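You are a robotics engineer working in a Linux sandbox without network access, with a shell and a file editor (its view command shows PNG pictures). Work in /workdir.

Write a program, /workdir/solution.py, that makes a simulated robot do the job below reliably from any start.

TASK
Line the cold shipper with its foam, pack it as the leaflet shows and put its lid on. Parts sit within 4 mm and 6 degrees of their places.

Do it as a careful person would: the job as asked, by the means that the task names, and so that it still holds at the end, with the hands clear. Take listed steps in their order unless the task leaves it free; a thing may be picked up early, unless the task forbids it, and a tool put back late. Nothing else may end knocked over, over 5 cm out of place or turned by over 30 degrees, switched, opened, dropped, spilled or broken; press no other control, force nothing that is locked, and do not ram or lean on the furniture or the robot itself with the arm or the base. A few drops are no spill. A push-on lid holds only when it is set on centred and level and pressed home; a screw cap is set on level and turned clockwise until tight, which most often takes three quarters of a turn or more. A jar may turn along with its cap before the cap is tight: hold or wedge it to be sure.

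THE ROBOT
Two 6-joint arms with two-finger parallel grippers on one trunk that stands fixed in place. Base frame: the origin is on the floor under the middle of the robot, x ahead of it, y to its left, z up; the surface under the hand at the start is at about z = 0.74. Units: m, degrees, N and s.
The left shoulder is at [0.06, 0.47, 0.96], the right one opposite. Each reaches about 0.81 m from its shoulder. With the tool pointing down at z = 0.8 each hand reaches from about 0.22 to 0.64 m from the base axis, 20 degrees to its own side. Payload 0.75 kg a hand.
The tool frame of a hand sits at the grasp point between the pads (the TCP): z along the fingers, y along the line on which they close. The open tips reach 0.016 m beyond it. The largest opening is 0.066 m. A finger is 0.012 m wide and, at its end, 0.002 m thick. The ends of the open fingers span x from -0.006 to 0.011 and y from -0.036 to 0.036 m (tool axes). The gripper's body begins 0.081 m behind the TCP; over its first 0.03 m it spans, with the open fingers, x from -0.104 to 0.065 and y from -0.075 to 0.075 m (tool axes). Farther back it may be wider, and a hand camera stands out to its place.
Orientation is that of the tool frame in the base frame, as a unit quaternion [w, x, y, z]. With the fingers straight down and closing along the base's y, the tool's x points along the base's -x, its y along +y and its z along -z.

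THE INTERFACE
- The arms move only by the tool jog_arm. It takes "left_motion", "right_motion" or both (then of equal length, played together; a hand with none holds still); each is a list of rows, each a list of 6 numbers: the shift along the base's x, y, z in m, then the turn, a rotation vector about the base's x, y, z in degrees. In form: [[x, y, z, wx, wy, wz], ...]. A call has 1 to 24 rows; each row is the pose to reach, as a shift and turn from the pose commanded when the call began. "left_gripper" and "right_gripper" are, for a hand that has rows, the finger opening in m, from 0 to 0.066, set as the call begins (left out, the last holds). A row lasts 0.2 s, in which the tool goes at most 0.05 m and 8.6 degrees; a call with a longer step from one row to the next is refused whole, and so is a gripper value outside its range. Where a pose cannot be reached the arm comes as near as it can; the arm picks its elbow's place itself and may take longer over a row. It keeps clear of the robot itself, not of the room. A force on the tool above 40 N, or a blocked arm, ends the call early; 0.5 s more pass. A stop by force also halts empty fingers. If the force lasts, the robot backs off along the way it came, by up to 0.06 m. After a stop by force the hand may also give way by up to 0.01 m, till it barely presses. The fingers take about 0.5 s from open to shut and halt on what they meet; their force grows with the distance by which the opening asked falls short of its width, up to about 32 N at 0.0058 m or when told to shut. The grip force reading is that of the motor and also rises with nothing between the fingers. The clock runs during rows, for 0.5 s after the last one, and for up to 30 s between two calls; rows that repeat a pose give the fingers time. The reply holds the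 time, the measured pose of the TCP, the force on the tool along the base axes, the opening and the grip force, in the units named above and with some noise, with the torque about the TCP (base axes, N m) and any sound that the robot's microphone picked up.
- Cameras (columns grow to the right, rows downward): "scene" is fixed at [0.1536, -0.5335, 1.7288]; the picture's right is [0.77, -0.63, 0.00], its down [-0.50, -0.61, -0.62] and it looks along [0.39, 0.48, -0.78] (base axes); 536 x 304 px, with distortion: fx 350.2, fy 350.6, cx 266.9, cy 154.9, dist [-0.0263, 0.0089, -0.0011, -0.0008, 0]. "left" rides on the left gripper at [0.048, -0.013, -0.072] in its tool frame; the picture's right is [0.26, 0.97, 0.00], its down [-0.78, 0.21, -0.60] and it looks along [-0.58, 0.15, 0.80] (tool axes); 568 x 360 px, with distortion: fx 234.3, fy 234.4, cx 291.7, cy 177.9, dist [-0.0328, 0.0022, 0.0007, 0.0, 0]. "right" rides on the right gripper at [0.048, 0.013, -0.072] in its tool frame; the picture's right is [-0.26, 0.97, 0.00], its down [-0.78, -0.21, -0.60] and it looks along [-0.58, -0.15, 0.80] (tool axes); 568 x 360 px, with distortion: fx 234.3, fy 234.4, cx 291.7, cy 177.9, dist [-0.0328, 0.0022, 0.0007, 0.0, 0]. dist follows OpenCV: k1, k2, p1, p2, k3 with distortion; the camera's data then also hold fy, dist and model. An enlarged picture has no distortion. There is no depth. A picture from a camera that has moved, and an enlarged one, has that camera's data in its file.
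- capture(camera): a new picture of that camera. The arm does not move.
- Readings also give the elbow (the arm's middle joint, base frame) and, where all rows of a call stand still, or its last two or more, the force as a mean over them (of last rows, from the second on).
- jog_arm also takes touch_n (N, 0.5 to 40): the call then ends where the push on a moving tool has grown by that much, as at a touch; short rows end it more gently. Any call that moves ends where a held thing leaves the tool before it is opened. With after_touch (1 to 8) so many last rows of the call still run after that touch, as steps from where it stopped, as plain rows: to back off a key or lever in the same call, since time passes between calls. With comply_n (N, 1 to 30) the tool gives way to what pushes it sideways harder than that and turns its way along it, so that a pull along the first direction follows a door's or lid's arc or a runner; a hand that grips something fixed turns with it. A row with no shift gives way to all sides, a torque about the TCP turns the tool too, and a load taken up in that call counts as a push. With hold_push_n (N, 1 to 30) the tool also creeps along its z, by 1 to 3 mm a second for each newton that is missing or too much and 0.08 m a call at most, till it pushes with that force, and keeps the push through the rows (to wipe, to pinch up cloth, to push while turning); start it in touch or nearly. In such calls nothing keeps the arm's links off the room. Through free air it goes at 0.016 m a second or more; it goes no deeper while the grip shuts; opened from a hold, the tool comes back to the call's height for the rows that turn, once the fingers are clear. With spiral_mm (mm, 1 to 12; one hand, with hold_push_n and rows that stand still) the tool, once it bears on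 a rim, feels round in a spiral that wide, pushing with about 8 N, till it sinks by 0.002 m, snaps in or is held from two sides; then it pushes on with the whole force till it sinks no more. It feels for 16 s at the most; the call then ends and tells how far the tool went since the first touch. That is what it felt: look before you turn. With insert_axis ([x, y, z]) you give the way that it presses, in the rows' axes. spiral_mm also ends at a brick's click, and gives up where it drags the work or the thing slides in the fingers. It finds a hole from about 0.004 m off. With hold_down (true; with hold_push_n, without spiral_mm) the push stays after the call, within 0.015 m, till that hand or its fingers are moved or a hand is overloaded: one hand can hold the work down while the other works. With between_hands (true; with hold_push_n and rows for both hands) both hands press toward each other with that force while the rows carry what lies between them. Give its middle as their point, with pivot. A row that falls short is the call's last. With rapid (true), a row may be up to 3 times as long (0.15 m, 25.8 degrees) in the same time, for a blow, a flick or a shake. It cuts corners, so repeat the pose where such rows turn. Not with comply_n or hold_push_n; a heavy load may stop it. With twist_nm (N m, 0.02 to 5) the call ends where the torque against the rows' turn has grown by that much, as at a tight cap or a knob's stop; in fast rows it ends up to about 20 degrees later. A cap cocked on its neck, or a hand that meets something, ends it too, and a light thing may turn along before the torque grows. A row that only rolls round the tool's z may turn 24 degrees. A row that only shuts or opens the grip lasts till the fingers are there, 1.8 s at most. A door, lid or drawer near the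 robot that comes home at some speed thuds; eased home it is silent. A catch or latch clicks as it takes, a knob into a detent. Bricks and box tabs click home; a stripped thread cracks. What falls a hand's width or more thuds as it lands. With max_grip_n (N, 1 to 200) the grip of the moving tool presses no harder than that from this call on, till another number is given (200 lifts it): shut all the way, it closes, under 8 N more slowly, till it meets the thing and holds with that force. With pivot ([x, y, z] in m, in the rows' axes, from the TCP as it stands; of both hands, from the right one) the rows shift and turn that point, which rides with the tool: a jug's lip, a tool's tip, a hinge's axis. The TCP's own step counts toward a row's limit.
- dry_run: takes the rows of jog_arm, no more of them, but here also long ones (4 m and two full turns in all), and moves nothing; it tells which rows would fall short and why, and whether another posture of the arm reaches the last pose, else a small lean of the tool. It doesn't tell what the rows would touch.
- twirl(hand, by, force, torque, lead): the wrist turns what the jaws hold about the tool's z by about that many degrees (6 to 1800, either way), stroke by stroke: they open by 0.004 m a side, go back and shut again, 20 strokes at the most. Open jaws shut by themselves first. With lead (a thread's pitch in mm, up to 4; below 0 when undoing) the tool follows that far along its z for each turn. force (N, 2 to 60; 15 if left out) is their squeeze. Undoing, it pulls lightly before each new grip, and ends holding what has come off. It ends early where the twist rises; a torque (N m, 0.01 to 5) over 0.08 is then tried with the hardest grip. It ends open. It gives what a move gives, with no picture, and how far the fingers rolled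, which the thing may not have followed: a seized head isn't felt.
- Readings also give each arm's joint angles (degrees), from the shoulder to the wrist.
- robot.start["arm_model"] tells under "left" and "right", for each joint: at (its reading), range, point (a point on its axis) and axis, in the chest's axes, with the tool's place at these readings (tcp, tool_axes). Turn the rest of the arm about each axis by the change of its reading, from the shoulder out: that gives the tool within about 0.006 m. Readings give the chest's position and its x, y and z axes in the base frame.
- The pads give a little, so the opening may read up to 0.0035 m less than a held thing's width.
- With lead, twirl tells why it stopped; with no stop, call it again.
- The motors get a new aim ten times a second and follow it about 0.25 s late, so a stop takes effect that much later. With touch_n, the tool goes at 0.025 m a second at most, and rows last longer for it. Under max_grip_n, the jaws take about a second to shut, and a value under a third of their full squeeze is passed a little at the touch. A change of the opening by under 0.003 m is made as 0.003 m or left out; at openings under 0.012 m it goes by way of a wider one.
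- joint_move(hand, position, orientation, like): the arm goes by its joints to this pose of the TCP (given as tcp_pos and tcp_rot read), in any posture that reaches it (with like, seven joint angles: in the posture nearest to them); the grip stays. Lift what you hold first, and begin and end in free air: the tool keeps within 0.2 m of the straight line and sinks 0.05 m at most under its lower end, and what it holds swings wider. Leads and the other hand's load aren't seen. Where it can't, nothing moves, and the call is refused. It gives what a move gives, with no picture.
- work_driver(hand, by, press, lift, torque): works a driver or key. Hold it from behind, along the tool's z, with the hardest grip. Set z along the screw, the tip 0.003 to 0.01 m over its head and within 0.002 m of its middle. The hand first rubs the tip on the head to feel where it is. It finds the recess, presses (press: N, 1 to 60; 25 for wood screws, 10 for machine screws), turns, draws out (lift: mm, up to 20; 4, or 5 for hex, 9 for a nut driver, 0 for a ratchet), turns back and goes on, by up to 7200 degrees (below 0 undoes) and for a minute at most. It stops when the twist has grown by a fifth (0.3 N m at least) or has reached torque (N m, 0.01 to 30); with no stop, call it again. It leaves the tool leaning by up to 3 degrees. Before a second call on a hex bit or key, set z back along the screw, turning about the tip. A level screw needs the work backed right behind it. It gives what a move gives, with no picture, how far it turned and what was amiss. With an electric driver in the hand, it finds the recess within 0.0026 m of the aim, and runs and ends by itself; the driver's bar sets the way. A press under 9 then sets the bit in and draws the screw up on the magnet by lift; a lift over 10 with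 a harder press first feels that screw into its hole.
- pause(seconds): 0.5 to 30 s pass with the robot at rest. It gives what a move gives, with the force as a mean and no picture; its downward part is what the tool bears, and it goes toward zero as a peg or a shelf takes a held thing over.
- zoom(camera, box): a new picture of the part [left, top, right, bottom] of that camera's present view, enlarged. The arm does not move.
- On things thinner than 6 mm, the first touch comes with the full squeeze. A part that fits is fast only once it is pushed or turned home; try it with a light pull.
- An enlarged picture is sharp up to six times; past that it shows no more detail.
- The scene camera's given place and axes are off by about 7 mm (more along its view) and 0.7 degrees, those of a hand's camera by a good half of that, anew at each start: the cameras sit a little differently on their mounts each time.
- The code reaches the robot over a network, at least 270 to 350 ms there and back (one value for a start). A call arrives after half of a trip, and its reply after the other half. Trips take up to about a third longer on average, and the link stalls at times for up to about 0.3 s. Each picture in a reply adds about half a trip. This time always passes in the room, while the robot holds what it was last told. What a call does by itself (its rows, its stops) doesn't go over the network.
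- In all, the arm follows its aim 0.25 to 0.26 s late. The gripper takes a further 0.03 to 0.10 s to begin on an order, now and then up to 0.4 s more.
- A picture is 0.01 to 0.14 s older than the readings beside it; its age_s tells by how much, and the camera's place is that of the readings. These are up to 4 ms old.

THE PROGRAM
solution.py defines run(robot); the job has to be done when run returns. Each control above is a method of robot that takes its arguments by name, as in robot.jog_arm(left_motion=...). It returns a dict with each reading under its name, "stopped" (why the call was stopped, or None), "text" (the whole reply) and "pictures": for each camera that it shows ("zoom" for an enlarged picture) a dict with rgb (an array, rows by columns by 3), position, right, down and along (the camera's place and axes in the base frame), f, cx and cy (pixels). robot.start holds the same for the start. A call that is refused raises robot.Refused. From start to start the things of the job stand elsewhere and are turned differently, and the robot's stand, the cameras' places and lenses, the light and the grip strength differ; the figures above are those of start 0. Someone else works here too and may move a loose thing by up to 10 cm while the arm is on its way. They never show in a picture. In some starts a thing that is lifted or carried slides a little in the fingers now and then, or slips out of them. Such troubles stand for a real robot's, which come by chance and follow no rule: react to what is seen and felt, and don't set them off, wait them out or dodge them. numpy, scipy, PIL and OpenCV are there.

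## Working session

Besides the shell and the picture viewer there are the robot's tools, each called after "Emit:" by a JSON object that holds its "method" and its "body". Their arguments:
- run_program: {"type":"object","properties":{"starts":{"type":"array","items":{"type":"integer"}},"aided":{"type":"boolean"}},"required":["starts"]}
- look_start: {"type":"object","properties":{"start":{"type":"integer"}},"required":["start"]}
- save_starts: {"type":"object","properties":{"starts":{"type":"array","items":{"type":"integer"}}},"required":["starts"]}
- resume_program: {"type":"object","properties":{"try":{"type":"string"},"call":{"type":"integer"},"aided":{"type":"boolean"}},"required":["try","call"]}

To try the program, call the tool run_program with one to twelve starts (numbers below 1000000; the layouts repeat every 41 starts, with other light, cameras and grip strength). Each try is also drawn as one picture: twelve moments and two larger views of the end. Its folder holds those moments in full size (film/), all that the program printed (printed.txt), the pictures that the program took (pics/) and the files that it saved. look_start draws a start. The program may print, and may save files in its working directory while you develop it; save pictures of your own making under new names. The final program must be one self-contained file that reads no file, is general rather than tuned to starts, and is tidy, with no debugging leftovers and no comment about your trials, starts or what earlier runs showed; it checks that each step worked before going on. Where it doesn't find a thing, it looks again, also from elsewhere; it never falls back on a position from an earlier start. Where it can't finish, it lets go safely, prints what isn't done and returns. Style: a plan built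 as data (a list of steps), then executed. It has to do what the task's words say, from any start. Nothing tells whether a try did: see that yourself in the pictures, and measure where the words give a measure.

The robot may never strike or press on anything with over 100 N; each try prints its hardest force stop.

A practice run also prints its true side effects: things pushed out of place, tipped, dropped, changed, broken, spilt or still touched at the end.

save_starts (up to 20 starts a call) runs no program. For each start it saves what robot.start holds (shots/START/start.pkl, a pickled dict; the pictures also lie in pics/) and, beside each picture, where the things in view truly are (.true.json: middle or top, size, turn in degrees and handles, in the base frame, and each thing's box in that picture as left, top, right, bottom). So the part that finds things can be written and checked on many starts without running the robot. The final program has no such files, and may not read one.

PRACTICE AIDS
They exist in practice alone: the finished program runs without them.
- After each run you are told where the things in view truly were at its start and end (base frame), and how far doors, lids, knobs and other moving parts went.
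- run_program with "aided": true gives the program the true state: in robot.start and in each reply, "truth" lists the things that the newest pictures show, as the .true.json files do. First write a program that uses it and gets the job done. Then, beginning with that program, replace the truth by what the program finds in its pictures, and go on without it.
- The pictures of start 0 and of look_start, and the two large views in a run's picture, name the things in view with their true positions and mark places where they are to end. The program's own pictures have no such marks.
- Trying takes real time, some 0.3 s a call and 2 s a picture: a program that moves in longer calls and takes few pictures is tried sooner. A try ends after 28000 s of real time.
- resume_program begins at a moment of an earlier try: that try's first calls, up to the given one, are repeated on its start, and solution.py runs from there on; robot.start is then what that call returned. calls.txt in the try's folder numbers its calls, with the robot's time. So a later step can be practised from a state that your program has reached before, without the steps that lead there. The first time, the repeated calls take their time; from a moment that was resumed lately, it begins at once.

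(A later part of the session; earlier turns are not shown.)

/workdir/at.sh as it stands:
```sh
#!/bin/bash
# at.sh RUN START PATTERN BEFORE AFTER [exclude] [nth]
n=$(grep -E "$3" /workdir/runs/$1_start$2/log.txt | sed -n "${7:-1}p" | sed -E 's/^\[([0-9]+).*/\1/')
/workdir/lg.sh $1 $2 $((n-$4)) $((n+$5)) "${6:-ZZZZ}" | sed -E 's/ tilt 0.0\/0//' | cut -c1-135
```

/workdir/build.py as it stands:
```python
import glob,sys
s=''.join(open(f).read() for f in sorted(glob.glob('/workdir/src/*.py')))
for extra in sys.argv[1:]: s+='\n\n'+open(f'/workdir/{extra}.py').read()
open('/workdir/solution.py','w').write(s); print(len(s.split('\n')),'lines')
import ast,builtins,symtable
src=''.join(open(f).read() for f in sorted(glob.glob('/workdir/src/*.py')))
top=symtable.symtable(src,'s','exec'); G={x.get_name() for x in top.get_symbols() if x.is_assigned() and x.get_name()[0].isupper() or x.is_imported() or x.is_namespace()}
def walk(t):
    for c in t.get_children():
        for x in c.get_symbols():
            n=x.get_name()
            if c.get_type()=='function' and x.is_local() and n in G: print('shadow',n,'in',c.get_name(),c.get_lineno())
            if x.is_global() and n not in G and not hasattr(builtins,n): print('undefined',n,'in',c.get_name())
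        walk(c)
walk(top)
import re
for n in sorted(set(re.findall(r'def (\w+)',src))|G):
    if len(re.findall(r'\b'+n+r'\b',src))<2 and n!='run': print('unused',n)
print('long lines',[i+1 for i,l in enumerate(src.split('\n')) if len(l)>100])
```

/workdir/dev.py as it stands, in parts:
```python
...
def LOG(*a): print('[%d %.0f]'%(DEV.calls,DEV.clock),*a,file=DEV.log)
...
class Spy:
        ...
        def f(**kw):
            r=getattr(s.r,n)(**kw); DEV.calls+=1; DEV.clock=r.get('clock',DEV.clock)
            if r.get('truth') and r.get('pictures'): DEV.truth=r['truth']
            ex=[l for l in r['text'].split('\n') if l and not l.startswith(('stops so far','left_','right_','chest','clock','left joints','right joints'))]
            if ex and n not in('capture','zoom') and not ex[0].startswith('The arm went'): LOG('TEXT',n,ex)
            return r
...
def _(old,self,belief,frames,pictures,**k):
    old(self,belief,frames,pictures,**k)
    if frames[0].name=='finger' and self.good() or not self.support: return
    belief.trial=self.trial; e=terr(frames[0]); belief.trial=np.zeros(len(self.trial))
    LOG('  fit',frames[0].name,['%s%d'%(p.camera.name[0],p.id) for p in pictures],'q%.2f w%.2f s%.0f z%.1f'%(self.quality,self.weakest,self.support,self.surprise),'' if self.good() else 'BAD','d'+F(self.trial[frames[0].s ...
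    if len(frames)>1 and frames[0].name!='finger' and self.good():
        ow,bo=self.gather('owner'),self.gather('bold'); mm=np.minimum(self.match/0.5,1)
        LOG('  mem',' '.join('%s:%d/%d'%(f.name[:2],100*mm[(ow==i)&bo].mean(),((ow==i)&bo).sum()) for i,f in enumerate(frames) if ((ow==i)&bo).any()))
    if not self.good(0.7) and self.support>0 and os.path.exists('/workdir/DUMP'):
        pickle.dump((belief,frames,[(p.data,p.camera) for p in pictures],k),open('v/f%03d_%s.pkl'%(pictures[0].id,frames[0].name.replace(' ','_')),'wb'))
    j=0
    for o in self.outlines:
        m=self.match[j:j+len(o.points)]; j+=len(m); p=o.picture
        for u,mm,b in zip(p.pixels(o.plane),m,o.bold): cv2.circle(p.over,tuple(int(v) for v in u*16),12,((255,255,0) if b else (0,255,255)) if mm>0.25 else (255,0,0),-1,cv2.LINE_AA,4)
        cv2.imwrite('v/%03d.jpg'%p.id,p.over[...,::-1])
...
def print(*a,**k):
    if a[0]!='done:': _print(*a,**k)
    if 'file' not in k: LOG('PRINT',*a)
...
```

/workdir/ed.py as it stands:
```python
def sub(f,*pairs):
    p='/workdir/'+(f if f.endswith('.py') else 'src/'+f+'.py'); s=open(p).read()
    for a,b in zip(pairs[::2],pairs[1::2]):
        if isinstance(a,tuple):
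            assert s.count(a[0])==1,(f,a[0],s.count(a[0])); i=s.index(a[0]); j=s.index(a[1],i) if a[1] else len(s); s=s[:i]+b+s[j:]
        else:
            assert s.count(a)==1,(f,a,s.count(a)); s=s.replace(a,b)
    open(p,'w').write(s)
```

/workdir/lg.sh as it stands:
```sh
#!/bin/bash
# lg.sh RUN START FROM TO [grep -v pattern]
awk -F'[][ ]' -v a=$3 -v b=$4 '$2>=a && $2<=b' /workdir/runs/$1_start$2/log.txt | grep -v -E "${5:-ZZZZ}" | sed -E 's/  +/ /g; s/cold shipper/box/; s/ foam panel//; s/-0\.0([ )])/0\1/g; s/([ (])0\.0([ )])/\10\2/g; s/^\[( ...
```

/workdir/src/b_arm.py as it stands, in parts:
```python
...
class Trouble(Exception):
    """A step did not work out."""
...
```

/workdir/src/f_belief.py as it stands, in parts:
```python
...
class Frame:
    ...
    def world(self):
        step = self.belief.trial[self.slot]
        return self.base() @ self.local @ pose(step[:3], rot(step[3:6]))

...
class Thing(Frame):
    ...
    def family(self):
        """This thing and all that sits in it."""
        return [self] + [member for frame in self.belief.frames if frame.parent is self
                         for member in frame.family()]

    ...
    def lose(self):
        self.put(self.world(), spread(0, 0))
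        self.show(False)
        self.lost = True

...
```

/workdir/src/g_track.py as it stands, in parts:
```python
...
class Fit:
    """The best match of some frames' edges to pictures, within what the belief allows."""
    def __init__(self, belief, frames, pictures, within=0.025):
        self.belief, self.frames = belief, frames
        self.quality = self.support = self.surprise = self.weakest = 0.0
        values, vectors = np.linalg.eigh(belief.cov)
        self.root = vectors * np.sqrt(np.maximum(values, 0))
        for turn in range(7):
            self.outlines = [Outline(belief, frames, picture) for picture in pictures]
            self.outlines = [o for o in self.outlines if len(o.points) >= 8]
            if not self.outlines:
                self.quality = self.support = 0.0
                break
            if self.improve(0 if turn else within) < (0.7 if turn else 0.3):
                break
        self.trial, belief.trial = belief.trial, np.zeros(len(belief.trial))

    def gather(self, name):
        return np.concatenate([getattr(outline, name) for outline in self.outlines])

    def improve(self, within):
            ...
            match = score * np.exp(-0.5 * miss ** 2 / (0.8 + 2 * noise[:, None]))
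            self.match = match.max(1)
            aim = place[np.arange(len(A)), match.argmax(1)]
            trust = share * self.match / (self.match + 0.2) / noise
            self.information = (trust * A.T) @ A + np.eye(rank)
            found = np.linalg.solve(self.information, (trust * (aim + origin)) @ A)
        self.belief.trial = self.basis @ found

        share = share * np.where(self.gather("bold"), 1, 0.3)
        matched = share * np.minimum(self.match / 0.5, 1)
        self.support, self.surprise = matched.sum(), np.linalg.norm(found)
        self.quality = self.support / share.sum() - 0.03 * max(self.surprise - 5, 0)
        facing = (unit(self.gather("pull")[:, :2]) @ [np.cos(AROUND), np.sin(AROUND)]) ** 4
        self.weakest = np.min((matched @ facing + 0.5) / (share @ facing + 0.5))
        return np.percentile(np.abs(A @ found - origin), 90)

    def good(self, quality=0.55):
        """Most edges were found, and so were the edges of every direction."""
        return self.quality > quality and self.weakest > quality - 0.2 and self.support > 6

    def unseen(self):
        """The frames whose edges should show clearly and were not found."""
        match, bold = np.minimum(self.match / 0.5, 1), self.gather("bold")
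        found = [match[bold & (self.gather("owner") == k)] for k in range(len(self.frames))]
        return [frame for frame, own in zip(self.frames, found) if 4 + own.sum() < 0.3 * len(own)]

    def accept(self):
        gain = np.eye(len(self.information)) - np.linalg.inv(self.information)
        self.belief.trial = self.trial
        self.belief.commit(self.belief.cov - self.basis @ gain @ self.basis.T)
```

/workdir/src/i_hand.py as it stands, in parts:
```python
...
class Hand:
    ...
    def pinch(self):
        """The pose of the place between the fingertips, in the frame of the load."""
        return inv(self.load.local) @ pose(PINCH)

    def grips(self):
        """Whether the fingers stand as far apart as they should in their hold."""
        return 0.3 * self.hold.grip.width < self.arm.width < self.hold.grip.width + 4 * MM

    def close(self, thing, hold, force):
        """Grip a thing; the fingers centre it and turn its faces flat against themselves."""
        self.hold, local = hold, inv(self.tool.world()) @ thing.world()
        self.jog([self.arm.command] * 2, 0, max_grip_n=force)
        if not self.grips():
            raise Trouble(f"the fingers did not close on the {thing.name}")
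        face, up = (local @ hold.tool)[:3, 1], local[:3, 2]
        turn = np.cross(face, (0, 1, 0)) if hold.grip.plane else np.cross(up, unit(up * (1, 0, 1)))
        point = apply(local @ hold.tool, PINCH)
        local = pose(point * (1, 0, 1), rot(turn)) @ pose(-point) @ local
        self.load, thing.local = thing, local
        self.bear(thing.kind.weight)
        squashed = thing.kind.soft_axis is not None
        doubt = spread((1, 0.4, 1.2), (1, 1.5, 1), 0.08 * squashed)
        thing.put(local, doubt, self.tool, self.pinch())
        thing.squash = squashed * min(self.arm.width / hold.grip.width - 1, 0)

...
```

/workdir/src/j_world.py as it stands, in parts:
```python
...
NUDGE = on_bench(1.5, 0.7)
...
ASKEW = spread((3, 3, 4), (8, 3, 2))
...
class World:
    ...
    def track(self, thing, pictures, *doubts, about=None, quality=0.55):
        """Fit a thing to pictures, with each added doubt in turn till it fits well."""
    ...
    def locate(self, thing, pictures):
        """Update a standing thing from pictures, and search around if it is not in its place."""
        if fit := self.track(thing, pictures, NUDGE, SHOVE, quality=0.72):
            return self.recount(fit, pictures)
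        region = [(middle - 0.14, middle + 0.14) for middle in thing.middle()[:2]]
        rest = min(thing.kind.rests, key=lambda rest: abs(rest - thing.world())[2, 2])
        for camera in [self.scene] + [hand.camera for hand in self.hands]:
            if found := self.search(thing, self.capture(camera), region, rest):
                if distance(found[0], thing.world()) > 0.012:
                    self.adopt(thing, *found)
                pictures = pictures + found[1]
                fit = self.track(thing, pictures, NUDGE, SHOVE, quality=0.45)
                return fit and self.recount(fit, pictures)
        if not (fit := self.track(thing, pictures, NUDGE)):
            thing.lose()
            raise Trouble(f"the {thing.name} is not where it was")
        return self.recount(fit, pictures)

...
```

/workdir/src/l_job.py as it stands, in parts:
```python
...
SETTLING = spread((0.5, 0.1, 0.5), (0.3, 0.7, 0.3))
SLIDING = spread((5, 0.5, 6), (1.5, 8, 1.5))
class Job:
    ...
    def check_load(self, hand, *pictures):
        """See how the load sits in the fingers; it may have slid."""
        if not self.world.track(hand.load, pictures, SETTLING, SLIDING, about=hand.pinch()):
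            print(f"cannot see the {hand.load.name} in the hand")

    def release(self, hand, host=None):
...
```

```bash
cd /workdir && python3 - <<'E'
from ed import sub
sub('g_track','''        self.belief, self.frames = belief, frames
''','''        self.belief, self.frames, self.unseen = belief, frames, []
''','''        share = share * np.where(self.gather("bold"), 1, 0.3)
        matched = share * np.minimum(self.match / 0.5, 1)
''','''        weight, hits = np.where(self.gather("bold"), 1, 0.3), np.minimum(self.match / 0.5, 1)
        lacking = np.bincount(self.gather("owner"), weight * (0.4 - hits), len(self.frames))
        self.unseen = [frame for frame, lack in zip(self.frames, lacking) if lack > 2]
        share, matched = share * weight, share * weight * hits
''',('    def unseen(self):','    def accept'),'')
sub('j_world',('''        if not (fit := self.track(thing, pictures, NUDGE)):''',''),'''        fit = self.track(thing, pictures, NUDGE) or Fit(self.belief, thing.family(), pictures)
        if not fit.good() and (thing in fit.unseen or not fit.unseen):
            thing.lose()
            raise Trouble(f"the {thing.name} is not where it was")
        return self.recount(fit, pictures)

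    def recount(self, fit, pictures):
        """Check that all the parts in the shipper or the rack are still there."""
        for part in fit.unseen:
            if part.parent and not self.track(part, pictures, ASKEW, about=np.eye(4), quality=0.7):
                part.lose()
                raise Trouble(f"the {part.name} is not where it was")
''')
sub('i_hand','''        if not self.grips():
            raise Trouble(f"the fingers did not close''','''        if not self.grips():
            thing.lose()
            raise Trouble(f"the fingers did not close''')
sub('l_job','''        if not self.world.track(hand.load, pictures, SETTLING, SLIDING, about=hand.pinch()):
            print(f"cannot see the {hand.load.name} in the hand")
''','''        self.world.track(hand.load, pictures, SETTLING, SLIDING, about=hand.pinch())
''')
sub('dev.py',"""LOG('  mem',' '.join('%s:%d/%d'%(f.name[:2],100*mm[(ow==i)&bo].mean(),((ow==i)&bo).sum()) for i,f in enumerate(frames) if ((ow==i)&bo).any()))""",
"""ww=np.where(bo,1,.3); LOG('  mem',' '.join('%s:%d/%d'%(f.name[:2],100*np.average(mm[ow==i],weights=ww[ow==i]),ww[ow==i].sum()) for i,f in enumerate(frames) if (ow==i).any()),*['UNSEEN '+f.name for f in self.unseen])""")
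E
python3 build.py dev
```

```text
2058 lines
long lines []
```

Emit:
{"method": "run_program", "body": {"starts": [0,16,2,3,6,8,9,17,18,19,20,21], "aided": true}}

```text
start 0: the program ran to its end; ended at 1448 s after 842 calls; force stops 0; side effects: none; picture: runs/020_start0/film.png
truly, at the start (base frame, m): cold shipper middle [0.44, 0.048, 0.781], turned -7.0 degrees; foam floor pad middle [0.391, 0.381, 0.784], turned -84.0 degrees; long foam panel middle [0.64, 0.38, 0.788], turned -90.0 degrees; short foam panel middle [0.53, 0.444, 0.788], turned -90.0 degrees; ice brick middle [0.509, -0.118, 0.784], turned -85.0 degrees; frozen pesto jar middle [0.499, -0.294, 0.781], turned 72.0 degrees; long foam panel middle [0.585, 0.38, 0.788], turned -90.0 degrees; short foam panel middle [0.53, 0.316, 0.788], turned -90.0 degrees; ice brick middle [0.4, -0.111, 0.784], turned -76.0 degrees; frozen pesto jar middle [0.323, -0.246, 0.781], turned -32.0 degrees; shipper lid middle [0.744, -0.284, 0.768], turned -98.0 degrees; frozen sausage stromboli middle [0.525, -0.458, 0.756], turned -87.0 degrees
truly, at the end (base frame, m): cold shipper middle [0.376, 0.091, 0.781], turned -97.0 degrees; foam floor pad middle [0.375, 0.092, 0.788], turned -97.0 degrees; long foam panel middle [0.317, 0.099, 0.804], turned -97.0 degrees; short foam panel middle [0.389, 0.197, 0.804], turned -7.0 degrees; ice brick middle [0.384, 0.172, 0.8], turned 83.0 degrees; frozen pesto jar middle [0.414, 0.308, 0.781], turned 145.0 degrees; long foam panel middle [0.435, 0.085, 0.804], turned -97.0 degrees; short foam panel middle [0.365, -0.013, 0.804], turned -7.0 degrees; ice brick middle [0.367, 0.012, 0.8], turned -97.0 degrees; frozen pesto jar middle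 [0.372, 0.057, 0.797], turned -2.0 degrees; shipper lid middle [0.744, -0.284, 0.768], turned -98.0 degrees; frozen sausage stromboli middle [0.525, -0.458, 0.756], turned -87.0 degrees
truly, parts that move: brown pizza box lid flap turns from 90 (shut) to 0 (open) degrees: 0 at the start, 0 to 0 on the way, 0 at the end; brown pizza box left lid wing turns from 90 (shut) to 0 (open) degrees: 0 at the start, 0 to 0 on the way, 0 at the end; brown pizza box lid turns from 90 (shut) to 0 (open) degrees: -0 at the start, -0 to -0 on the way, -0 at the end; brown pizza box back wall turns from 90 (shut) to 0 (open) degrees: -0 at the start, -0 to -0 on the way, -0 at the end; brown pizza box right lid wing turns from 90 (shut) to 0 (open) degrees: 0 at the start, 0 to 0 on the way, 0 at the end; brown pizza box left back ear turns from 90 (shut) to 0 (open) degrees: 0 at the start, 0 to 0 on the way, 0 at the end; brown pizza box left side turns from 90 (shut) to 0 (open) degrees: 0 at the start, 0 to 0 on the way, 0 at the end
trouble: the foam floor pad is not where it was
trouble: not found: foam floor pad
trouble: not found: foam floor pad
trouble: not found: foam floor pad
trouble: not found: foam floor pad
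trouble: not found: foam floor pad
trouble: not found: foam floor pad
NOT done: put the second jar in its pocket
NOT done: put the lid on
calls 842 pics 465 clock 1448 real 1498 cpu 240

start 16: the program ran to its end; ended at 792 s after 490 calls; force stops 0; side effects: none; picture: runs/020_start16/film.png
truly, at the start (base frame, m): cold shipper middle [0.458, 0.01, 0.781], turned 25.0 degrees; foam floor pad middle [0.342, 0.26, 0.784], turned -91.0 degrees; long foam panel middle [0.59, 0.28, 0.788], turned -90.0 degrees; short foam panel middle [0.48, 0.344, 0.788], turned -90.0 degrees; ice brick middle [0.448, -0.156, 0.784], turned -122.0 degrees; frozen pesto jar middle [0.339, -0.369, 0.781], turned -60.0 degrees; long foam panel middle [0.535, 0.28, 0.788], turned -90.0 degrees; short foam panel middle [0.48, 0.216, 0.788], turned -90.0 degrees; ice brick middle [0.307, -0.191, 0.784], turned -75.0 degrees; frozen pesto jar middle [0.391, -0.477, 0.781], turned 63.0 degrees; shipper lid middle [0.692, -0.282, 0.768], turned 169.0 degrees
truly, at the end (base frame, m): cold shipper middle [0.359, -0.01, 0.781], turned -6.0 degrees; foam floor pad middle [0.36, -0.01, 0.788], turned 174.0 degrees; long foam panel middle [0.353, -0.069, 0.804], turned -6.0 degrees; short foam panel middle [0.255, 0.001, 0.804], turned -96.0 degrees; frozen pesto jar middle [0.396, -0.014, 0.797], turned -64.0 degrees; long foam panel middle [0.365, 0.05, 0.804], turned -6.0 degrees; ice brick middle [0.28, 0.0, 0.8], turned -6.0 degrees; frozen pesto jar middle [0.324, -0.005, 0.797], turned 65.0 degrees; shipper lid middle [0.358, -0.01, 0.852], turned 174.0 degrees; frozen sausage stromboli middle [0.475, -0.558, 0.756], turned -87.0 degrees; brown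 pizza box lid flap middle [0.43, -0.642, 0.741], turned to 0.0 degrees (shut 90.0, open 0.0)
truly, parts that move: brown pizza box lid flap turns from 90 (shut) to 0 (open) degrees: 0 at the start, 0 to 0 on the way, 0 at the end; brown pizza box left lid wing turns from 90 (shut) to 0 (open) degrees: 0 at the start, 0 to 0 on the way, 0 at the end; brown pizza box left back ear turns from 90 (shut) to 0 (open) degrees: 0 at the start, 0 to 0 on the way, 0 at the end; brown pizza box lid turns from 90 (shut) to 0 (open) degrees: -0 at the start, -0 to -0 on the way, -0 at the end; brown pizza box right lid wing turns from 90 (shut) to 0 (open) degrees: 0 at the start, 0 to 0 on the way, 0 at the end; brown pizza box back wall turns from 90 (shut) to 0 (open) degrees: -0 at the start, -0 to -0 on the way, -0 at the end
trouble: the pesto jar is not where it was
trouble: the pesto jar is not where it was
trouble: no hand can bring the pesto jar to its seat
trouble: no hand can bring the pesto jar to its seat
trouble: no hand can bring the pesto jar to its seat
trouble: no hand can bring the pesto jar to its seat
NOT done: put the first jar in its pocket
calls 490 pics 227 clock 791 real 855 cpu 100

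start 2: the program ran to its end; ended at 697 s after 420 calls; force stops 0; side effects: none; picture: runs/020_start2/film.png
truly, at the start (base frame, m): cold shipper middle [0.485, 0.077, 0.781], turned -43.0 degrees; foam floor pad middle [0.343, 0.394, 0.784], turned -103.0 degrees; long foam panel middle [0.59, 0.38, 0.788], turned -90.0 degrees; short foam panel middle [0.48, 0.444, 0.788], turned -90.0 degrees; ice brick middle [0.385, -0.101, 0.784], turned -85.0 degrees; frozen pesto jar middle [0.404, -0.242, 0.781], turned -71.0 degrees; long foam panel middle [0.535, 0.38, 0.788], turned -90.0 degrees; short foam panel middle [0.48, 0.316, 0.788], turned -90.0 degrees; ice brick middle [0.332, -0.154, 0.784], turned -92.0 degrees; frozen pesto jar middle [0.35, -0.357, 0.781], turned 98.0 degrees; shipper lid middle [0.548, -0.221, 0.768], turned -100.0 degrees
truly, at the end (base frame, m): cold shipper middle [0.309, 0.067, 0.781], turned -89.0 degrees; foam floor pad middle [0.309, 0.066, 0.788], turned -88.0 degrees; long foam panel middle [0.25, 0.066, 0.804], turned -89.0 degrees; short foam panel middle [0.306, 0.172, 0.804], turned 2.0 degrees; ice brick middle [0.311, -0.014, 0.8], turned -88.0 degrees; frozen pesto jar middle [0.31, 0.031, 0.797], turned 35.0 degrees; long foam panel middle [0.37, 0.068, 0.804], turned -89.0 degrees; short foam panel middle [0.313, -0.039, 0.804], turned 1.0 degrees; ice brick middle [0.306, 0.146, 0.8], turned -89.0 degrees; frozen pesto jar middle [0.309, 0.102, 0.797], turned 119.0 degrees; shipper lid middle [0.309, 0.067, 0.852], turned -89.0 degrees; frozen sausage stromboli middle [0.475, -0.458, 0.756], turned -87.0 degrees; brown pizza box lid flap middle [0.43, -0.542, 0.741], turned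 to 0.0 degrees (shut 90.0, open 0.0)
truly, parts that move: brown pizza box lid flap turns from 90 (shut) to 0 (open) degrees: 0 at the start, 0 to 0 on the way, 0 at the end; brown pizza box left lid wing turns from 90 (shut) to 0 (open) degrees: 0 at the start, 0 to 0 on the way, 0 at the end; brown pizza box lid turns from 90 (shut) to 0 (open) degrees: -0 at the start, -0 to -0 on the way, -0 at the end; brown pizza box left back ear turns from 90 (shut) to 0 (open) degrees: 0 at the start, 0 to 0 on the way, 0 at the end; brown pizza box back wall turns from 90 (shut) to 0 (open) degrees: -0 at the start, -0 to -0 on the way, -0 at the end; brown pizza box right lid wing turns from 90 (shut) to 0 (open) degrees: 0 at the start, 0 to 0 on the way, 0 at the end
trouble: the cold shipper has been moved
calls 420 pics 194 clock 697 real 746 cpu 100

start 3: the program ran to its end; ended at 652 s after 413 calls; force stops 0; side effects: none; picture: runs/020_start3/film.png
truly, at the start (base frame, m): cold shipper middle [0.411, 0.14, 0.781], turned 164.0 degrees; foam floor pad middle [0.332, 0.392, 0.784], turned -88.0 degrees; long foam panel middle [0.59, 0.38, 0.788], turned -90.0 degrees; short foam panel middle [0.48, 0.444, 0.788], turned -90.0 degrees; ice brick middle [0.348, -0.061, 0.784], turned -97.0 degrees; frozen pesto jar middle [0.407, -0.272, 0.781], turned -75.0 degrees; long foam panel middle [0.535, 0.38, 0.788], turned -90.0 degrees; short foam panel middle [0.48, 0.316, 0.788], turned -90.0 degrees; ice brick middle [0.385, -0.15, 0.784], turned -108.0 degrees; frozen pesto jar middle [0.309, -0.264, 0.781], turned 174.0 degrees; shipper lid middle [0.545, -0.145, 0.768], turned -89.0 degrees
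truly, at the end (base frame, m): cold shipper middle [0.327, 0.039, 0.781], turned 90.0 degrees; foam floor pad middle [0.328, 0.039, 0.788], turned 90.0 degrees; long foam panel middle [0.267, 0.039, 0.804], turned -90.0 degrees; short foam panel middle [0.327, 0.145, 0.804], turned 180.0 degrees; ice brick middle [0.328, -0.042, 0.8], turned -90.0 degrees; frozen pesto jar middle [0.329, 0.075, 0.797], turned 21.0 degrees; long foam panel middle [0.387, 0.039, 0.804], turned -90.0 degrees; short foam panel middle [0.327, -0.067, 0.804], turned 180.0 degrees; ice brick middle [0.328, 0.119, 0.8], turned -90.0 degrees; frozen pesto jar middle [0.328, 0.003, 0.797], turned -89.0 degrees; shipper lid middle [0.326, 0.038, 0.852], turned -90.0 degrees; frozen sausage stromboli middle [0.475, -0.458, 0.756], turned -87.0 degrees; brown pizza box lid flap middle [0.43, -0.542, 0.741], turned to 0.0 degrees (shut 90.0, open 0.0)
truly, parts that move: brown pizza box lid flap turns from 90 (shut) to 0 (open) degrees: 0 at the start, 0 to 0 on the way, 0 at the end; brown pizza box left lid wing turns from 90 (shut) to 0 (open) degrees: 0 at the start, 0 to 0 on the way, 0 at the end; brown pizza box lid turns from 90 (shut) to 0 (open) degrees: -0 at the start, -0 to -0 on the way, -0 at the end; brown pizza box back wall turns from 90 (shut) to 0 (open) degrees: -0 at the start, -0 to -0 on the way, -0 at the end; brown pizza box left side turns from 90 (shut) to 0 (open) degrees: 0 at the start, 0 to 0 on the way, 0 at the end; brown pizza box left back ear turns from 90 (shut) to 0 (open) degrees: 0 at the start, 0 to 0 on the way, 0 at the end; brown pizza box right lid wing turns from 90 (shut) to 0 (open) degrees: 0 at the start, 0 to 0 on the way, 0 at the end
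calls 413 pics 195 clock 652 real 721 cpu 84

start 6: the program ran to its end; ended at 752 s after 433 calls; force stops 0; side effects: none; picture: runs/020_start6/film.png
truly, at the start (base frame, m): cold shipper middle [0.474, 0.114, 0.781], turned 146.0 degrees; foam floor pad middle [0.356, 0.392, 0.784], turned -82.0 degrees; long foam panel middle [0.59, 0.38, 0.788], turned -90.0 degrees; short foam panel middle [0.48, 0.444, 0.788], turned -90.0 degrees; ice brick middle [0.311, -0.099, 0.784], turned -99.0 degrees; frozen pesto jar middle [0.551, -0.069, 0.781], turned 167.0 degrees; long foam panel middle [0.535, 0.38, 0.788], turned -90.0 degrees; short foam panel middle [0.48, 0.316, 0.788], turned -90.0 degrees; ice brick middle [0.45, -0.134, 0.784], turned -102.0 degrees; frozen pesto jar middle [0.392, -0.341, 0.781], turned 101.0 degrees; shipper lid middle [0.623, -0.302, 0.768], turned -166.0 degrees
truly, at the end (base frame, m): cold shipper middle [0.33, 0.069, 0.781], turned 87.0 degrees; foam floor pad middle [0.331, 0.068, 0.788], turned -93.0 degrees; long foam panel middle [0.271, 0.072, 0.804], turned -93.0 degrees; short foam panel middle [0.336, 0.175, 0.804], turned -3.0 degrees; ice brick middle [0.328, -0.011, 0.8], turned -93.0 degrees; frozen pesto jar middle [0.329, 0.032, 0.797], turned -147.0 degrees; long foam panel middle [0.391, 0.065, 0.804], turned -93.0 degrees; short foam panel middle [0.325, -0.037, 0.804], turned -3.0 degrees; ice brick middle [0.337, 0.148, 0.8], turned -93.0 degrees; frozen pesto jar middle [0.333, 0.104, 0.797], turned 151.0 degrees; shipper lid middle [0.331, 0.068, 0.852], turned -93.0 degrees; frozen sausage stromboli middle [0.475, -0.458, 0.756], turned -87.0 degrees; brown pizza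 box lid flap middle [0.43, -0.542, 0.741], turned to 0.0 degrees (shut 90.0, open 0.0)
truly, parts that move: brown pizza box lid flap turns from 90 (shut) to 0 (open) degrees: 0 at the start, 0 to 0 on the way, 0 at the end; brown pizza box left lid wing turns from 90 (shut) to 0 (open) degrees: 0 at the start, 0 to 0 on the way, 0 at the end; brown pizza box lid turns from 90 (shut) to 0 (open) degrees: -0 at the start, -0 to -0 on the way, -0 at the end; brown pizza box back wall turns from 90 (shut) to 0 (open) degrees: -0 at the start, -0 to -0 on the way, -0 at the end; brown pizza box right lid wing turns from 90 (shut) to 0 (open) degrees: 0 at the start, 0 to 0 on the way, 0 at the end
calls 433 pics 194 clock 752 real 790 cpu 103

start 8: the program ran to its end; ended at 639 s after 390 calls; force stops 0; side effects: none; picture: runs/020_start8/film.png
truly, at the start (base frame, m): cold shipper middle [0.417, 0.014, 0.781], turned -109.0 degrees; foam floor pad middle [0.35, 0.293, 0.784], turned 98.0 degrees; long foam panel middle [0.59, 0.28, 0.788], turned -90.0 degrees; short foam panel middle [0.48, 0.344, 0.788], turned -90.0 degrees; ice brick middle [0.34, -0.202, 0.784], turned -74.0 degrees; frozen pesto jar middle [0.373, -0.384, 0.781], turned 122.0 degrees; long foam panel middle [0.535, 0.28, 0.788], turned -90.0 degrees; short foam panel middle [0.48, 0.216, 0.788], turned -90.0 degrees; ice brick middle [0.469, -0.169, 0.784], turned -68.0 degrees; frozen pesto jar middle [0.322, -0.485, 0.781], turned -25.0 degrees; shipper lid middle [0.617, -0.327, 0.768], turned -175.0 degrees
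truly, at the end (base frame, m): cold shipper middle [0.343, -0.002, 0.781], turned -109.0 degrees; foam floor pad middle [0.343, -0.002, 0.788], turned 71.0 degrees; long foam panel middle [0.4, -0.02, 0.804], turned -109.0 degrees; short foam panel middle [0.31, -0.102, 0.804], turned -19.0 degrees; ice brick middle [0.369, 0.074, 0.8], turned -108.0 degrees; frozen pesto jar middle [0.355, 0.032, 0.797], turned -155.0 degrees; long foam panel middle [0.286, 0.018, 0.804], turned -109.0 degrees; short foam panel middle [0.377, 0.098, 0.804], turned -19.0 degrees; ice brick middle [0.317, -0.077, 0.8], turned -108.0 degrees; shipper lid middle [0.342, -0.002, 0.852], turned -109.0 degrees; frozen sausage stromboli middle [0.475, -0.558, 0.756], turned -87.0 degrees
truly, parts that move: brown pizza box left lid wing turns from 90 (shut) to 0 (open) degrees: 0 at the start, 0 to 0 on the way, 0 at the end; brown pizza box left back ear turns from 90 (shut) to 0 (open) degrees: 0 at the start, 0 to 0 on the way, 0 at the end; brown pizza box lid turns from 90 (shut) to 0 (open) degrees: -0 at the start, -0 to -0 on the way, -0 at the end; brown pizza box lid flap turns from 90 (shut) to 0 (open) degrees: 0 at the start, 0 to 0 on the way, 0 at the end; brown pizza box back wall turns from 90 (shut) to 0 (open) degrees: -0 at the start, -0 to -0 on the way, -0 at the end; brown pizza box right lid wing turns from 90 (shut) to 0 (open) degrees: 0 at the start, 0 to 0 on the way, 0 at the end
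calls 390 pics 179 clock 638 real 691 cpu 85

start 9: the program ran to its end; ended at 773 s after 474 calls; force stops 0; side effects: none; picture: runs/020_start9/film.png
truly, at the start (base frame, m): cold shipper middle [0.433, 0.05, 0.781], turned 3.0 degrees; foam floor pad middle [0.352, 0.295, 0.784], turned -87.0 degrees; long foam panel middle [0.59, 0.28, 0.788], turned -90.0 degrees; short foam panel middle [0.48, 0.344, 0.788], turned -90.0 degrees; ice brick middle [0.354, -0.142, 0.784], turned -62.0 degrees; frozen pesto jar middle [0.502, -0.107, 0.781], turned -92.0 degrees; long foam panel middle [0.535, 0.28, 0.788], turned -90.0 degrees; short foam panel middle [0.48, 0.216, 0.788], turned -90.0 degrees; ice brick middle [0.477, -0.189, 0.784], turned -117.0 degrees; frozen pesto jar middle [0.291, -0.343, 0.781], turned 85.0 degrees; shipper lid middle [0.508, -0.364, 0.768], turned 172.0 degrees; cold shipper leaflet middle [0.789, 0.031, 0.873], turned -93.0 degrees
truly, at the end (base frame, m): cold shipper middle [0.363, 0.005, 0.781], turned 2.0 degrees; foam floor pad middle [0.364, 0.005, 0.788], turned -178.0 degrees; long foam panel middle [0.366, -0.055, 0.804], turned 2.0 degrees; short foam panel middle [0.259, 0.0, 0.804], turned -88.0 degrees; frozen pesto jar middle [0.401, 0.007, 0.797], turned -134.0 degrees; long foam panel middle [0.361, 0.065, 0.804], turned 2.0 degrees; short foam panel middle [0.469, 0.009, 0.804], turned -88.0 degrees; ice brick middle [0.284, 0.003, 0.8], turned -178.0 degrees; frozen pesto jar middle [0.328, 0.005, 0.797], turned 63.0 degrees; shipper lid middle [0.363, 0.005, 0.852], turned -178.0 degrees; frozen sausage stromboli middle [0.475, -0.558, 0.756], turned -87.0 degrees
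truly, parts that move: brown pizza box lid flap turns from 90 (shut) to 0 (open) degrees: 0 at the start, 0 to 0 on the way, 0 at the end; brown pizza box left lid wing turns from 90 (shut) to 0 (open) degrees: 0 at the start, 0 to 0 on the way, 0 at the end; brown pizza box lid turns from 90 (shut) to 0 (open) degrees: -0 at the start, -0 to -0 on the way, -0 at the end; brown pizza box left back ear turns from 90 (shut) to 0 (open) degrees: 0 at the start, 0 to 0 on the way, 0 at the end; brown pizza box right lid wing turns from 90 (shut) to 0 (open) degrees: 0 at the start, 0 to 0 on the way, 0 at the end; brown pizza box back wall turns from 90 (shut) to 0 (open) degrees: -0 at the start, -0 to -0 on the way, -0 at the end
trouble: the ice brick is not where it was
trouble: the ice brick is not where it was
trouble: the ice brick is not where it was
calls 474 pics 221 clock 773 real 808 cpu 88

start 17: the program ran to its end; ended at 783 s after 454 calls; force stops 0; side effects: none; picture: runs/020_start17/film.png
truly, at the start (base frame, m): cold shipper middle [0.54, 0.075, 0.781], turned -167.0 degrees; foam floor pad middle [0.412, 0.323, 0.784], turned -86.0 degrees; long foam panel middle [0.64, 0.38, 0.788], turned -90.0 degrees; short foam panel middle [0.53, 0.444, 0.788], turned -90.0 degrees; ice brick middle [0.441, -0.102, 0.784], turned -78.0 degrees; frozen pesto jar middle [0.42, -0.228, 0.781], turned -4.0 degrees; long foam panel middle [0.585, 0.38, 0.788], turned -90.0 degrees; short foam panel middle [0.53, 0.316, 0.788], turned -90.0 degrees; ice brick middle [0.423, -0.167, 0.784], turned -98.0 degrees; frozen pesto jar middle [0.429, -0.375, 0.781], turned 171.0 degrees; shipper lid middle [0.583, -0.193, 0.768], turned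 -85.0 degrees
truly, at the end (base frame, m): cold shipper middle [0.422, 0.092, 0.781], turned -168.0 degrees; foam floor pad middle [0.422, 0.092, 0.788], turned -168.0 degrees; long foam panel middle [0.435, 0.034, 0.804], turned 12.0 degrees; short foam panel middle [0.319, 0.07, 0.804], turned -78.0 degrees; ice brick middle [0.501, 0.108, 0.8], turned 12.0 degrees; frozen pesto jar middle [0.458, 0.099, 0.797], turned 70.0 degrees; long foam panel middle [0.41, 0.151, 0.804], turned 12.0 degrees; short foam panel middle [0.526, 0.114, 0.804], turned -78.0 degrees; ice brick middle [0.344, 0.073, 0.8], turned -168.0 degrees; frozen pesto jar middle [0.387, 0.083, 0.797], turned -92.0 degrees; shipper lid middle [0.422, 0.092, 0.852], turned -168.0 degrees
truly, parts that move: brown pizza box lid flap turns from 90 (shut) to 0 (open) degrees: 0 at the start, 0 to 0 on the way, 0 at the end; brown pizza box left lid wing turns from 90 (shut) to 0 (open) degrees: 0 at the start, 0 to 0 on the way, 0 at the end; brown pizza box lid turns from 90 (shut) to 0 (open) degrees: -0 at the start, -0 to -0 on the way, -0 at the end; brown pizza box left back ear turns from 90 (shut) to 0 (open) degrees: 0 at the start, 0 to 0 on the way, 0 at the end; brown pizza box left side turns from 90 (shut) to 0 (open) degrees: 0 at the start, 0 to 0 on the way, 0 at the end; brown pizza box back wall turns from 90 (shut) to 0 (open) degrees: -0 at the start, -0 to -0 on the way, -0 at the end; brown pizza box right lid wing turns from 90 (shut) to 0 (open) degrees: 0 at the start, 0 to 0 on the way, 0 at the end
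calls 454 pics 200 clock 782 real 790 cpu 103

start 18: the program ran to its end; ended at 736 s after 453 calls; force stops 0; side effects: none; picture: runs/020_start18/film.png
truly, at the start (base frame, m): cold shipper middle [0.422, 0.121, 0.781], turned -27.0 degrees; foam floor pad middle [0.348, 0.395, 0.784], turned -80.0 degrees; long foam panel middle [0.59, 0.38, 0.788], turned -90.0 degrees; short foam panel middle [0.48, 0.444, 0.788], turned -90.0 degrees; ice brick middle [0.421, -0.082, 0.784], turned -69.0 degrees; frozen pesto jar middle [0.355, -0.406, 0.781], turned -16.0 degrees; long foam panel middle [0.535, 0.38, 0.788], turned -90.0 degrees; short foam panel middle [0.48, 0.316, 0.788], turned -90.0 degrees; ice brick middle [0.326, -0.184, 0.784], turned -80.0 degrees; frozen pesto jar middle [0.335, -0.276, 0.781], turned 144.0 degrees; shipper lid middle [0.62, -0.248, 0.768], turned 157.0 degrees; cold shipper leaflet middle [0.804, 0.13, 0.873], turned -87.0 degrees
truly, at the end (base frame, m): cold shipper middle [0.313, 0.076, 0.781], turned -86.0 degrees; shipper lid middle [0.315, 0.076, 0.852], turned -86.0 degrees; frozen sausage stromboli middle [0.475, -0.458, 0.756], turned -87.0 degrees
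truly, parts that move: brown pizza box lid flap turns from 90 (shut) to 0 (open) degrees: 0 at the start, 0 to 0 on the way, 0 at the end; brown pizza box left lid wing turns from 90 (shut) to 0 (open) degrees: 0 at the start, 0 to 0 on the way, 0 at the end; brown pizza box lid turns from 90 (shut) to 0 (open) degrees: -0 at the start, -0 to -0 on the way, -0 at the end; brown pizza box left back ear turns from 90 (shut) to 0 (open) degrees: 0 at the start, 0 to 0 on the way, 0 at the end; brown pizza box back wall turns from 90 (shut) to 0 (open) degrees: -0 at the start, -0 to -0 on the way, -0 at the end; brown pizza box left side turns from 90 (shut) to 0 (open) degrees: 0 at the start, 0 to 0 on the way, 0 at the end; brown pizza box right lid wing turns from 90 (shut) to 0 (open) degrees: 0 at the start, 0 to 0 on the way, 0 at the end
calls 453 pics 229 clock 736 real 796 cpu 109

start 19: the program ran to its end; ended at 875 s after 500 calls; force stops 0; side effects: none; picture: runs/020_start19/film.png
truly, at the start (base frame, m): cold shipper middle [0.545, 0.117, 0.781], turned -114.0 degrees; foam floor pad middle [0.406, 0.432, 0.784], turned 86.0 degrees; long foam panel middle [0.64, 0.43, 0.788], turned -90.0 degrees; short foam panel middle [0.53, 0.494, 0.788], turned -90.0 degrees; ice brick middle [0.403, -0.069, 0.784], turned -91.0 degrees; frozen pesto jar middle [0.38, 0.049, 0.781], turned -96.0 degrees; long foam panel middle [0.585, 0.43, 0.788], turned -90.0 degrees; short foam panel middle [0.53, 0.366, 0.788], turned -90.0 degrees; ice brick middle [0.534, -0.066, 0.784], turned -89.0 degrees; frozen pesto jar middle [0.305, -0.043, 0.781], turned -27.0 degrees; shipper lid middle [0.667, -0.225, 0.768], turned -100.0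 degrees; frozen sausage stromboli middle [0.525, -0.408, 0.756], turned -87.0 degrees; brown pizza box lid flap middle [0.48, -0.492, 0.741], turned to 0.0 degrees (shut 90.0, open 0.0)
truly, at the end (base frame, m): cold shipper middle [0.434, 0.185, 0.781], turned -23.0 degrees; shipper lid middle [0.433, 0.185, 0.852], turned -23.0 degrees; frozen sausage stromboli middle [0.525, -0.408, 0.756], turned -87.0 degrees
truly, parts that move: brown pizza box lid flap turns from 90 (shut) to 0 (open) degrees: 0 at the start, 0 to 0 on the way, 0 at the end; brown pizza box left lid wing turns from 90 (shut) to 0 (open) degrees: 0 at the start, 0 to 0 on the way, 0 at the end; brown pizza box lid turns from 90 (shut) to 0 (open) degrees: -0 at the start, -0 to -0 on the way, -0 at the end; brown pizza box right lid wing turns from 90 (shut) to 0 (open) degrees: 0 at the start, 0 to 0 on the way, 0 at the end; brown pizza box back wall turns from 90 (shut) to 0 (open) degrees: -0 at the start, -0 to -0 on the way, -0 at the end
trouble: stopped in row 11 (left hand): the held thing left the tool; the commanded pose is now the measured one
trouble: the ice brick is not where it was
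calls 500 pics 208 clock 875 real 853 cpu 106

start 20: the program ran to its end; ended at 758 s after 452 calls; force stops 0; side effects: none; picture: runs/020_start20/film.png
truly, at the start (base frame, m): cold shipper middle [0.456, 0.165, 0.781], turned -10.0 degrees; foam floor pad middle [0.311, 0.455, 0.784], turned -87.0 degrees; long foam panel middle [0.54, 0.43, 0.788], turned -90.0 degrees; short foam panel middle [0.43, 0.494, 0.788], turned -90.0 degrees; ice brick middle [0.341, -0.042, 0.784], turned -65.0 degrees; frozen pesto jar middle [0.371, -0.182, 0.781], turned -49.0 degrees; long foam panel middle [0.485, 0.43, 0.788], turned -90.0 degrees; short foam panel middle [0.43, 0.366, 0.788], turned -90.0 degrees; ice brick middle [0.387, -0.101, 0.784], turned -93.0 degrees; frozen pesto jar middle [0.292, -0.324, 0.781], turned 27.0 degrees; shipper lid middle [0.583, -0.188, 0.768], turned 167.0 degrees; cold shipper leaflet middle [0.718, 0.179, 0.873], turned -87.0 degrees; frozen sausage stromboli middle [0.425, -0.408, 0.756], turned -87.0 degrees
truly, at the end (base frame, m): cold shipper middle [0.33, 0.007, 0.781], turned 35.0 degrees; foam floor pad middle [0.331, 0.008, 0.788], turned -145.0 degrees; long foam panel middle [0.366, -0.042, 0.804], turned 35.0 degrees; ice brick middle [0.396, 0.054, 0.8], turned 35.0 degrees; frozen pesto jar middle [0.36, 0.028, 0.797], turned 72.0 degrees; long foam panel middle [0.297, 0.057, 0.804], turned 35.0 degrees; short foam panel middle [0.417, 0.069, 0.804], turned -55.0 degrees; shipper lid middle [0.33, 0.007, 0.852], turned -145.0 degrees; frozen sausage stromboli middle [0.425, -0.408, 0.756], turned -87.0 degrees; brown pizza box lid flap middle [0.38, -0.492, 0.741], turned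 to 0.0 degrees (shut 90.0, open 0.0); brown pizza box left lid wing middle [0.264, -0.61, 0.741], turned to 0.0 degrees (shut 90.0, open 0.0); brown pizza box lid middle [0.38, -0.613, 0.741], turned to -0.0 degrees (shut 90.0, open 0.0); cold shipper leaflet middle [0.718, 0.179, 0.873], turned -87.0 degrees
truly, parts that move: brown pizza box lid flap turns from 90 (shut) to 0 (open) degrees: 0 at the start, 0 to 0 on the way, 0 at the end; brown pizza box left lid wing turns from 90 (shut) to 0 (open) degrees: 0 at the start, 0 to 0 on the way, 0 at the end; brown pizza box lid turns from 90 (shut) to 0 (open) degrees: -0 at the start, -0 to -0 on the way, -0 at the end; brown pizza box right lid wing turns from 90 (shut) to 0 (open) degrees: 0 at the start, 0 to 0 on the way, 0 at the end; brown pizza box left back ear turns from 90 (shut) to 0 (open) degrees: 0 at the start, 0 to 0 on the way, 0 at the end; brown pizza box back wall turns from 90 (shut) to 0 (open) degrees: -0 at the start, -0 to -0 on the way, -0 at the end
trouble: the pesto jar has been moved
calls 452 pics 219 clock 758 real 804 cpu 110

start 21: the program ran to its end; ended at 645 s after 368 calls; force stops 0; side effects: ship jar is still touched; picture: runs/020_start21/film.png
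truly, at the start (base frame, m): cold shipper middle [0.483, 0.119, 0.781], turned -163.0 degrees; foam floor pad middle [0.421, 0.374, 0.784], turned -89.0 degrees; long foam panel middle [0.64, 0.38, 0.788], turned -90.0 degrees; short foam panel middle [0.53, 0.444, 0.788], turned -90.0 degrees; ice brick middle [0.355, -0.045, 0.784], turned -114.0 degrees; frozen pesto jar middle [0.443, -0.261, 0.781], turned 165.0 degrees; long foam panel middle [0.585, 0.38, 0.788], turned -90.0 degrees; short foam panel middle [0.53, 0.316, 0.788], turned -90.0 degrees; ice brick middle [0.437, -0.174, 0.784], turned -119.0 degrees; frozen pesto jar middle [0.614, -0.043, 0.781], turned -174.0 degrees; shipper lid middle [0.646, -0.233, 0.768], turned -98.0 degrees
truly, at the end (base frame, m): cold shipper middle [0.425, 0.077, 0.781], turned 151.0 degrees; foam floor pad middle [0.425, 0.077, 0.788], turned 151.0 degrees; long foam panel middle [0.396, 0.024, 0.804], turned -29.0 degrees; short foam panel middle [0.331, 0.128, 0.804], turned -119.0 degrees; ice brick middle [0.495, 0.037, 0.8], turned -29.0 degrees; frozen pesto jar middle [0.443, -0.261, 0.781], turned 165.0 degrees; long foam panel middle [0.454, 0.13, 0.804], turned -29.0 degrees; short foam panel middle [0.517, 0.024, 0.804], turned -119.0 degrees; ice brick middle [0.355, 0.116, 0.8], turned 151.0 degrees; frozen pesto jar middle [0.334, -0.021, 0.917], turned -164.0 degrees; shipper lid middle [0.646, -0.233, 0.768], turned -98.0 degrees
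truly, parts that move: brown pizza box lid flap turns from 90 (shut) to 0 (open) degrees: 0 at the start, 0 to 0 on the way, 0 at the end; brown pizza box left lid wing turns from 90 (shut) to 0 (open) degrees: 0 at the start, 0 to 0 on the way, 0 at the end; brown pizza box lid turns from 90 (shut) to 0 (open) degrees: -0 at the start, -0 to -0 on the way, -0 at the end; brown pizza box left back ear turns from 90 (shut) to 0 (open) degrees: 0 at the start, 0 to 0 on the way, 0 at the end; brown pizza box back wall turns from 90 (shut) to 0 (open) degrees: -0 at the start, -0 to -0 on the way, -0 at the end
trouble: the right hand cannot reach [ 0.334 -0.021  0.811]
trouble: the right hand cannot reach [ 0.334 -0.021  0.811]
trouble: the right hand cannot reach [ 0.334 -0.021  0.811]
trouble: the right hand cannot reach [ 0.334 -0.021  0.81 ]
trouble: the right hand cannot reach [ 0.334 -0.021  0.81 ]
trouble: the right hand cannot reach [ 0.334 -0.021  0.811]
trouble: the right hand cannot reach [ 0.319 -0.051  0.835]
trouble: the right hand cannot reach [ 0.319 -0.051  0.835]
NOT done: put the first jar in its pocket
NOT done: put the second jar in its pocket
NOT done: put the lid on
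calls 368 pics 163 clock 645 real 727 cpu 108
```

```bash
cd /workdir && for s in 0 16 9 19; do echo == $s; grep -m1 -B6 "not where it was" runs/020_start$s/log.txt | grep -v glide | sed -E 's/  +/ /g; s/ d\(.*err/ err/' | cut -c1-170; done; ./at.sh 020 21 "cannot reach" 16 0 "mem|fit"
```

```text
== 0
[458 810] REL est(-37.6 -1.0 72.1) yaw 30.1 tilt 0.4 true(-38.1 -1.7 72.0) yaw 26 tilt 0
[462 815] fit cold shipper ['l190', 'r191'] q0.88 w0.85 s56 z2.5 err(0.1 1.3 0.0) yaw 0.6 tilt 0.0/0
[462 815] mem co:94/120 fo:23/26 ic:97/39 ic:92/82 pe:88/63 lo:93/42 lo:88/31 sh:95/42 sh:76/7 UNSEEN foam floor pad
[462 815] fit foam floor pad ['l190', 'r191'] q0.83 w0.38 s7 z1.2 err(1.1 -0.0 -2.8) yaw 0.5 tilt 1.2/0
[462 815] PRINT trouble: the foam floor pad is not where it was
== 16
[425 662] fit cold shipper ['r199', 'l200'] q0.82 w0.69 s26 z2.0 err(-3.6 -2.7 0.0) yaw -0.1 tilt 0.0/0
[425 662] mem co:90/81 fo:46/2 ic:35/1 ic:29/3 pe:29/6 pe:6/6 lo:85/31 sh:100/0 sh:83/7 UNSEEN pesto jar
[425 662] fit pesto jar ['r199', 'l200'] q0.13 w0.19 s1 z0.4 BAD err(-5.6 -3.7 -1.4) yaw -0.0 tilt 1.5/0
[425 662] PRINT trouble: the pesto jar is not where it was
== 9
[395 606] fit cold shipper ['r185', 's186', 'l187'] q0.80 w0.74 s43 z1.9 err(-4.1 0.5 0.0) yaw 0.3 tilt 0.0/0
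[395 606] mem co:87/145 ic:2/5 ic:1/6 pe:8/5 pe:0/4 lo:68/45 sh:5/1 sh:62/2 UNSEEN ice brick
[395 606] fit ice brick ['r185', 's186', 'l187'] q0.05 w0.16 s0 z1.2 BAD err(-3.7 3.9 -3.2) yaw 0.4 tilt 2.5/0
[395 606] PRINT trouble: the ice brick is not where it was
== 19
[457 800] fit cold shipper ['l190', 'r191'] q0.79 w0.59 s24 z0.8 err(0.6 0.8 -0.0) yaw 0.1 tilt 0.0/0
[457 800] mem co:88/73 ic:53/6 ic:14/9 pe:13/7 pe:15/7 lo:87/40 sh:100/1 sh:99/5 UNSEEN ice brick UNSEEN pesto jar
[457 800] fit cold shipper ['l190', 'r191'] q0.79 w0.59 s24 z0.7 err(1.0 0.5 -0.0) yaw 0.0 tilt 0.0/0
[457 800] mem co:88/72 ic:53/6 ic:14/9 pe:13/7 pe:15/7 lo:87/40 sh:100/1 sh:99/5 UNSEEN ice brick UNSEEN pesto jar
[457 800] fit ice brick ['l190', 'r191'] q0.28 w0.30 s2 z2.1 BAD err(-7.9 7.4 3.5) yaw 0.7 tilt 10.6/0
[457 800] PRINT trouble: the ice brick is not where it was
318 PLACED ice brick est(-80.2 -0.4 60.1) yaw 0.3 tilt 1.2 true(-80.0 1.0 60.0) yaw 0 tilt 0
318 GRASP pesto jar right (0.610 -0.043 0.815) head 37 lean 40 w54
319 glide r (610 -43 894) by (360 107 -106) miss (0.2 0.2 -0.8 0.1 -0.3 -0.5) F (-13 -9 1) w65.9
320 glide r (610 -43 880) by (0 0 -14) miss (0.9 -1.5 0.1 0.1 0.2 0) F (0 -0 3) w65.9
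323 glide r (612 -43 855) by (3 -2 -27) miss (-0.4 0.5 -0.6 0.1 0.1 -0.1) F (-1 1 3) w65.9
324 glide r (612 -43 845) by (-0 0 -11) miss (-0.3 1.3 0.9 0 -0.1 0.4) F (-2 -1 3) w65.9
325 glide r (612 -43 815) by (-0 1 -29) miss (0.5 -1.0 -0.4 0.2 0.2 -0.3) F (-0 1 3) w65.9
328 glide r (611 -42 840) by (0 0 25) miss (0.4 -2.1 0.1 -0.1 -0.1 -0.2) F (1 1 -7) w52.2
329 glide l (290 270 1000) by (-44 140 105) miss (0.4 -0.9 0.5 -0.5 -0.8 0.1) F (5 -4 1) w65.9
330 glide r (610 -40 951) by (0 0 111) miss (-2.0 1.2 1.7 0.1 0.1 0.3) F (-2 -2 -6) w52.2
331 glide r (334 -21 951) by (-279 20 2) miss (0.2 -0.4 0.7 0.1 -0.2 0.1) F (5 9 -3) w52.2
332 glide r (334 -21 836) by (0 -0 -114) miss (1.1 0.2 0.5 0.2 -0.1 0) F (2 0 1) w52.2
333 REL est(-75.5 -160.4 62.1) yaw -0.4 tilt 1.0 true(-75.0 -161.0 64.0) yaw 15 tilt 0
333 PRINT trouble: the right hand cannot reach [ 0.334 -0.021 0.811]
```

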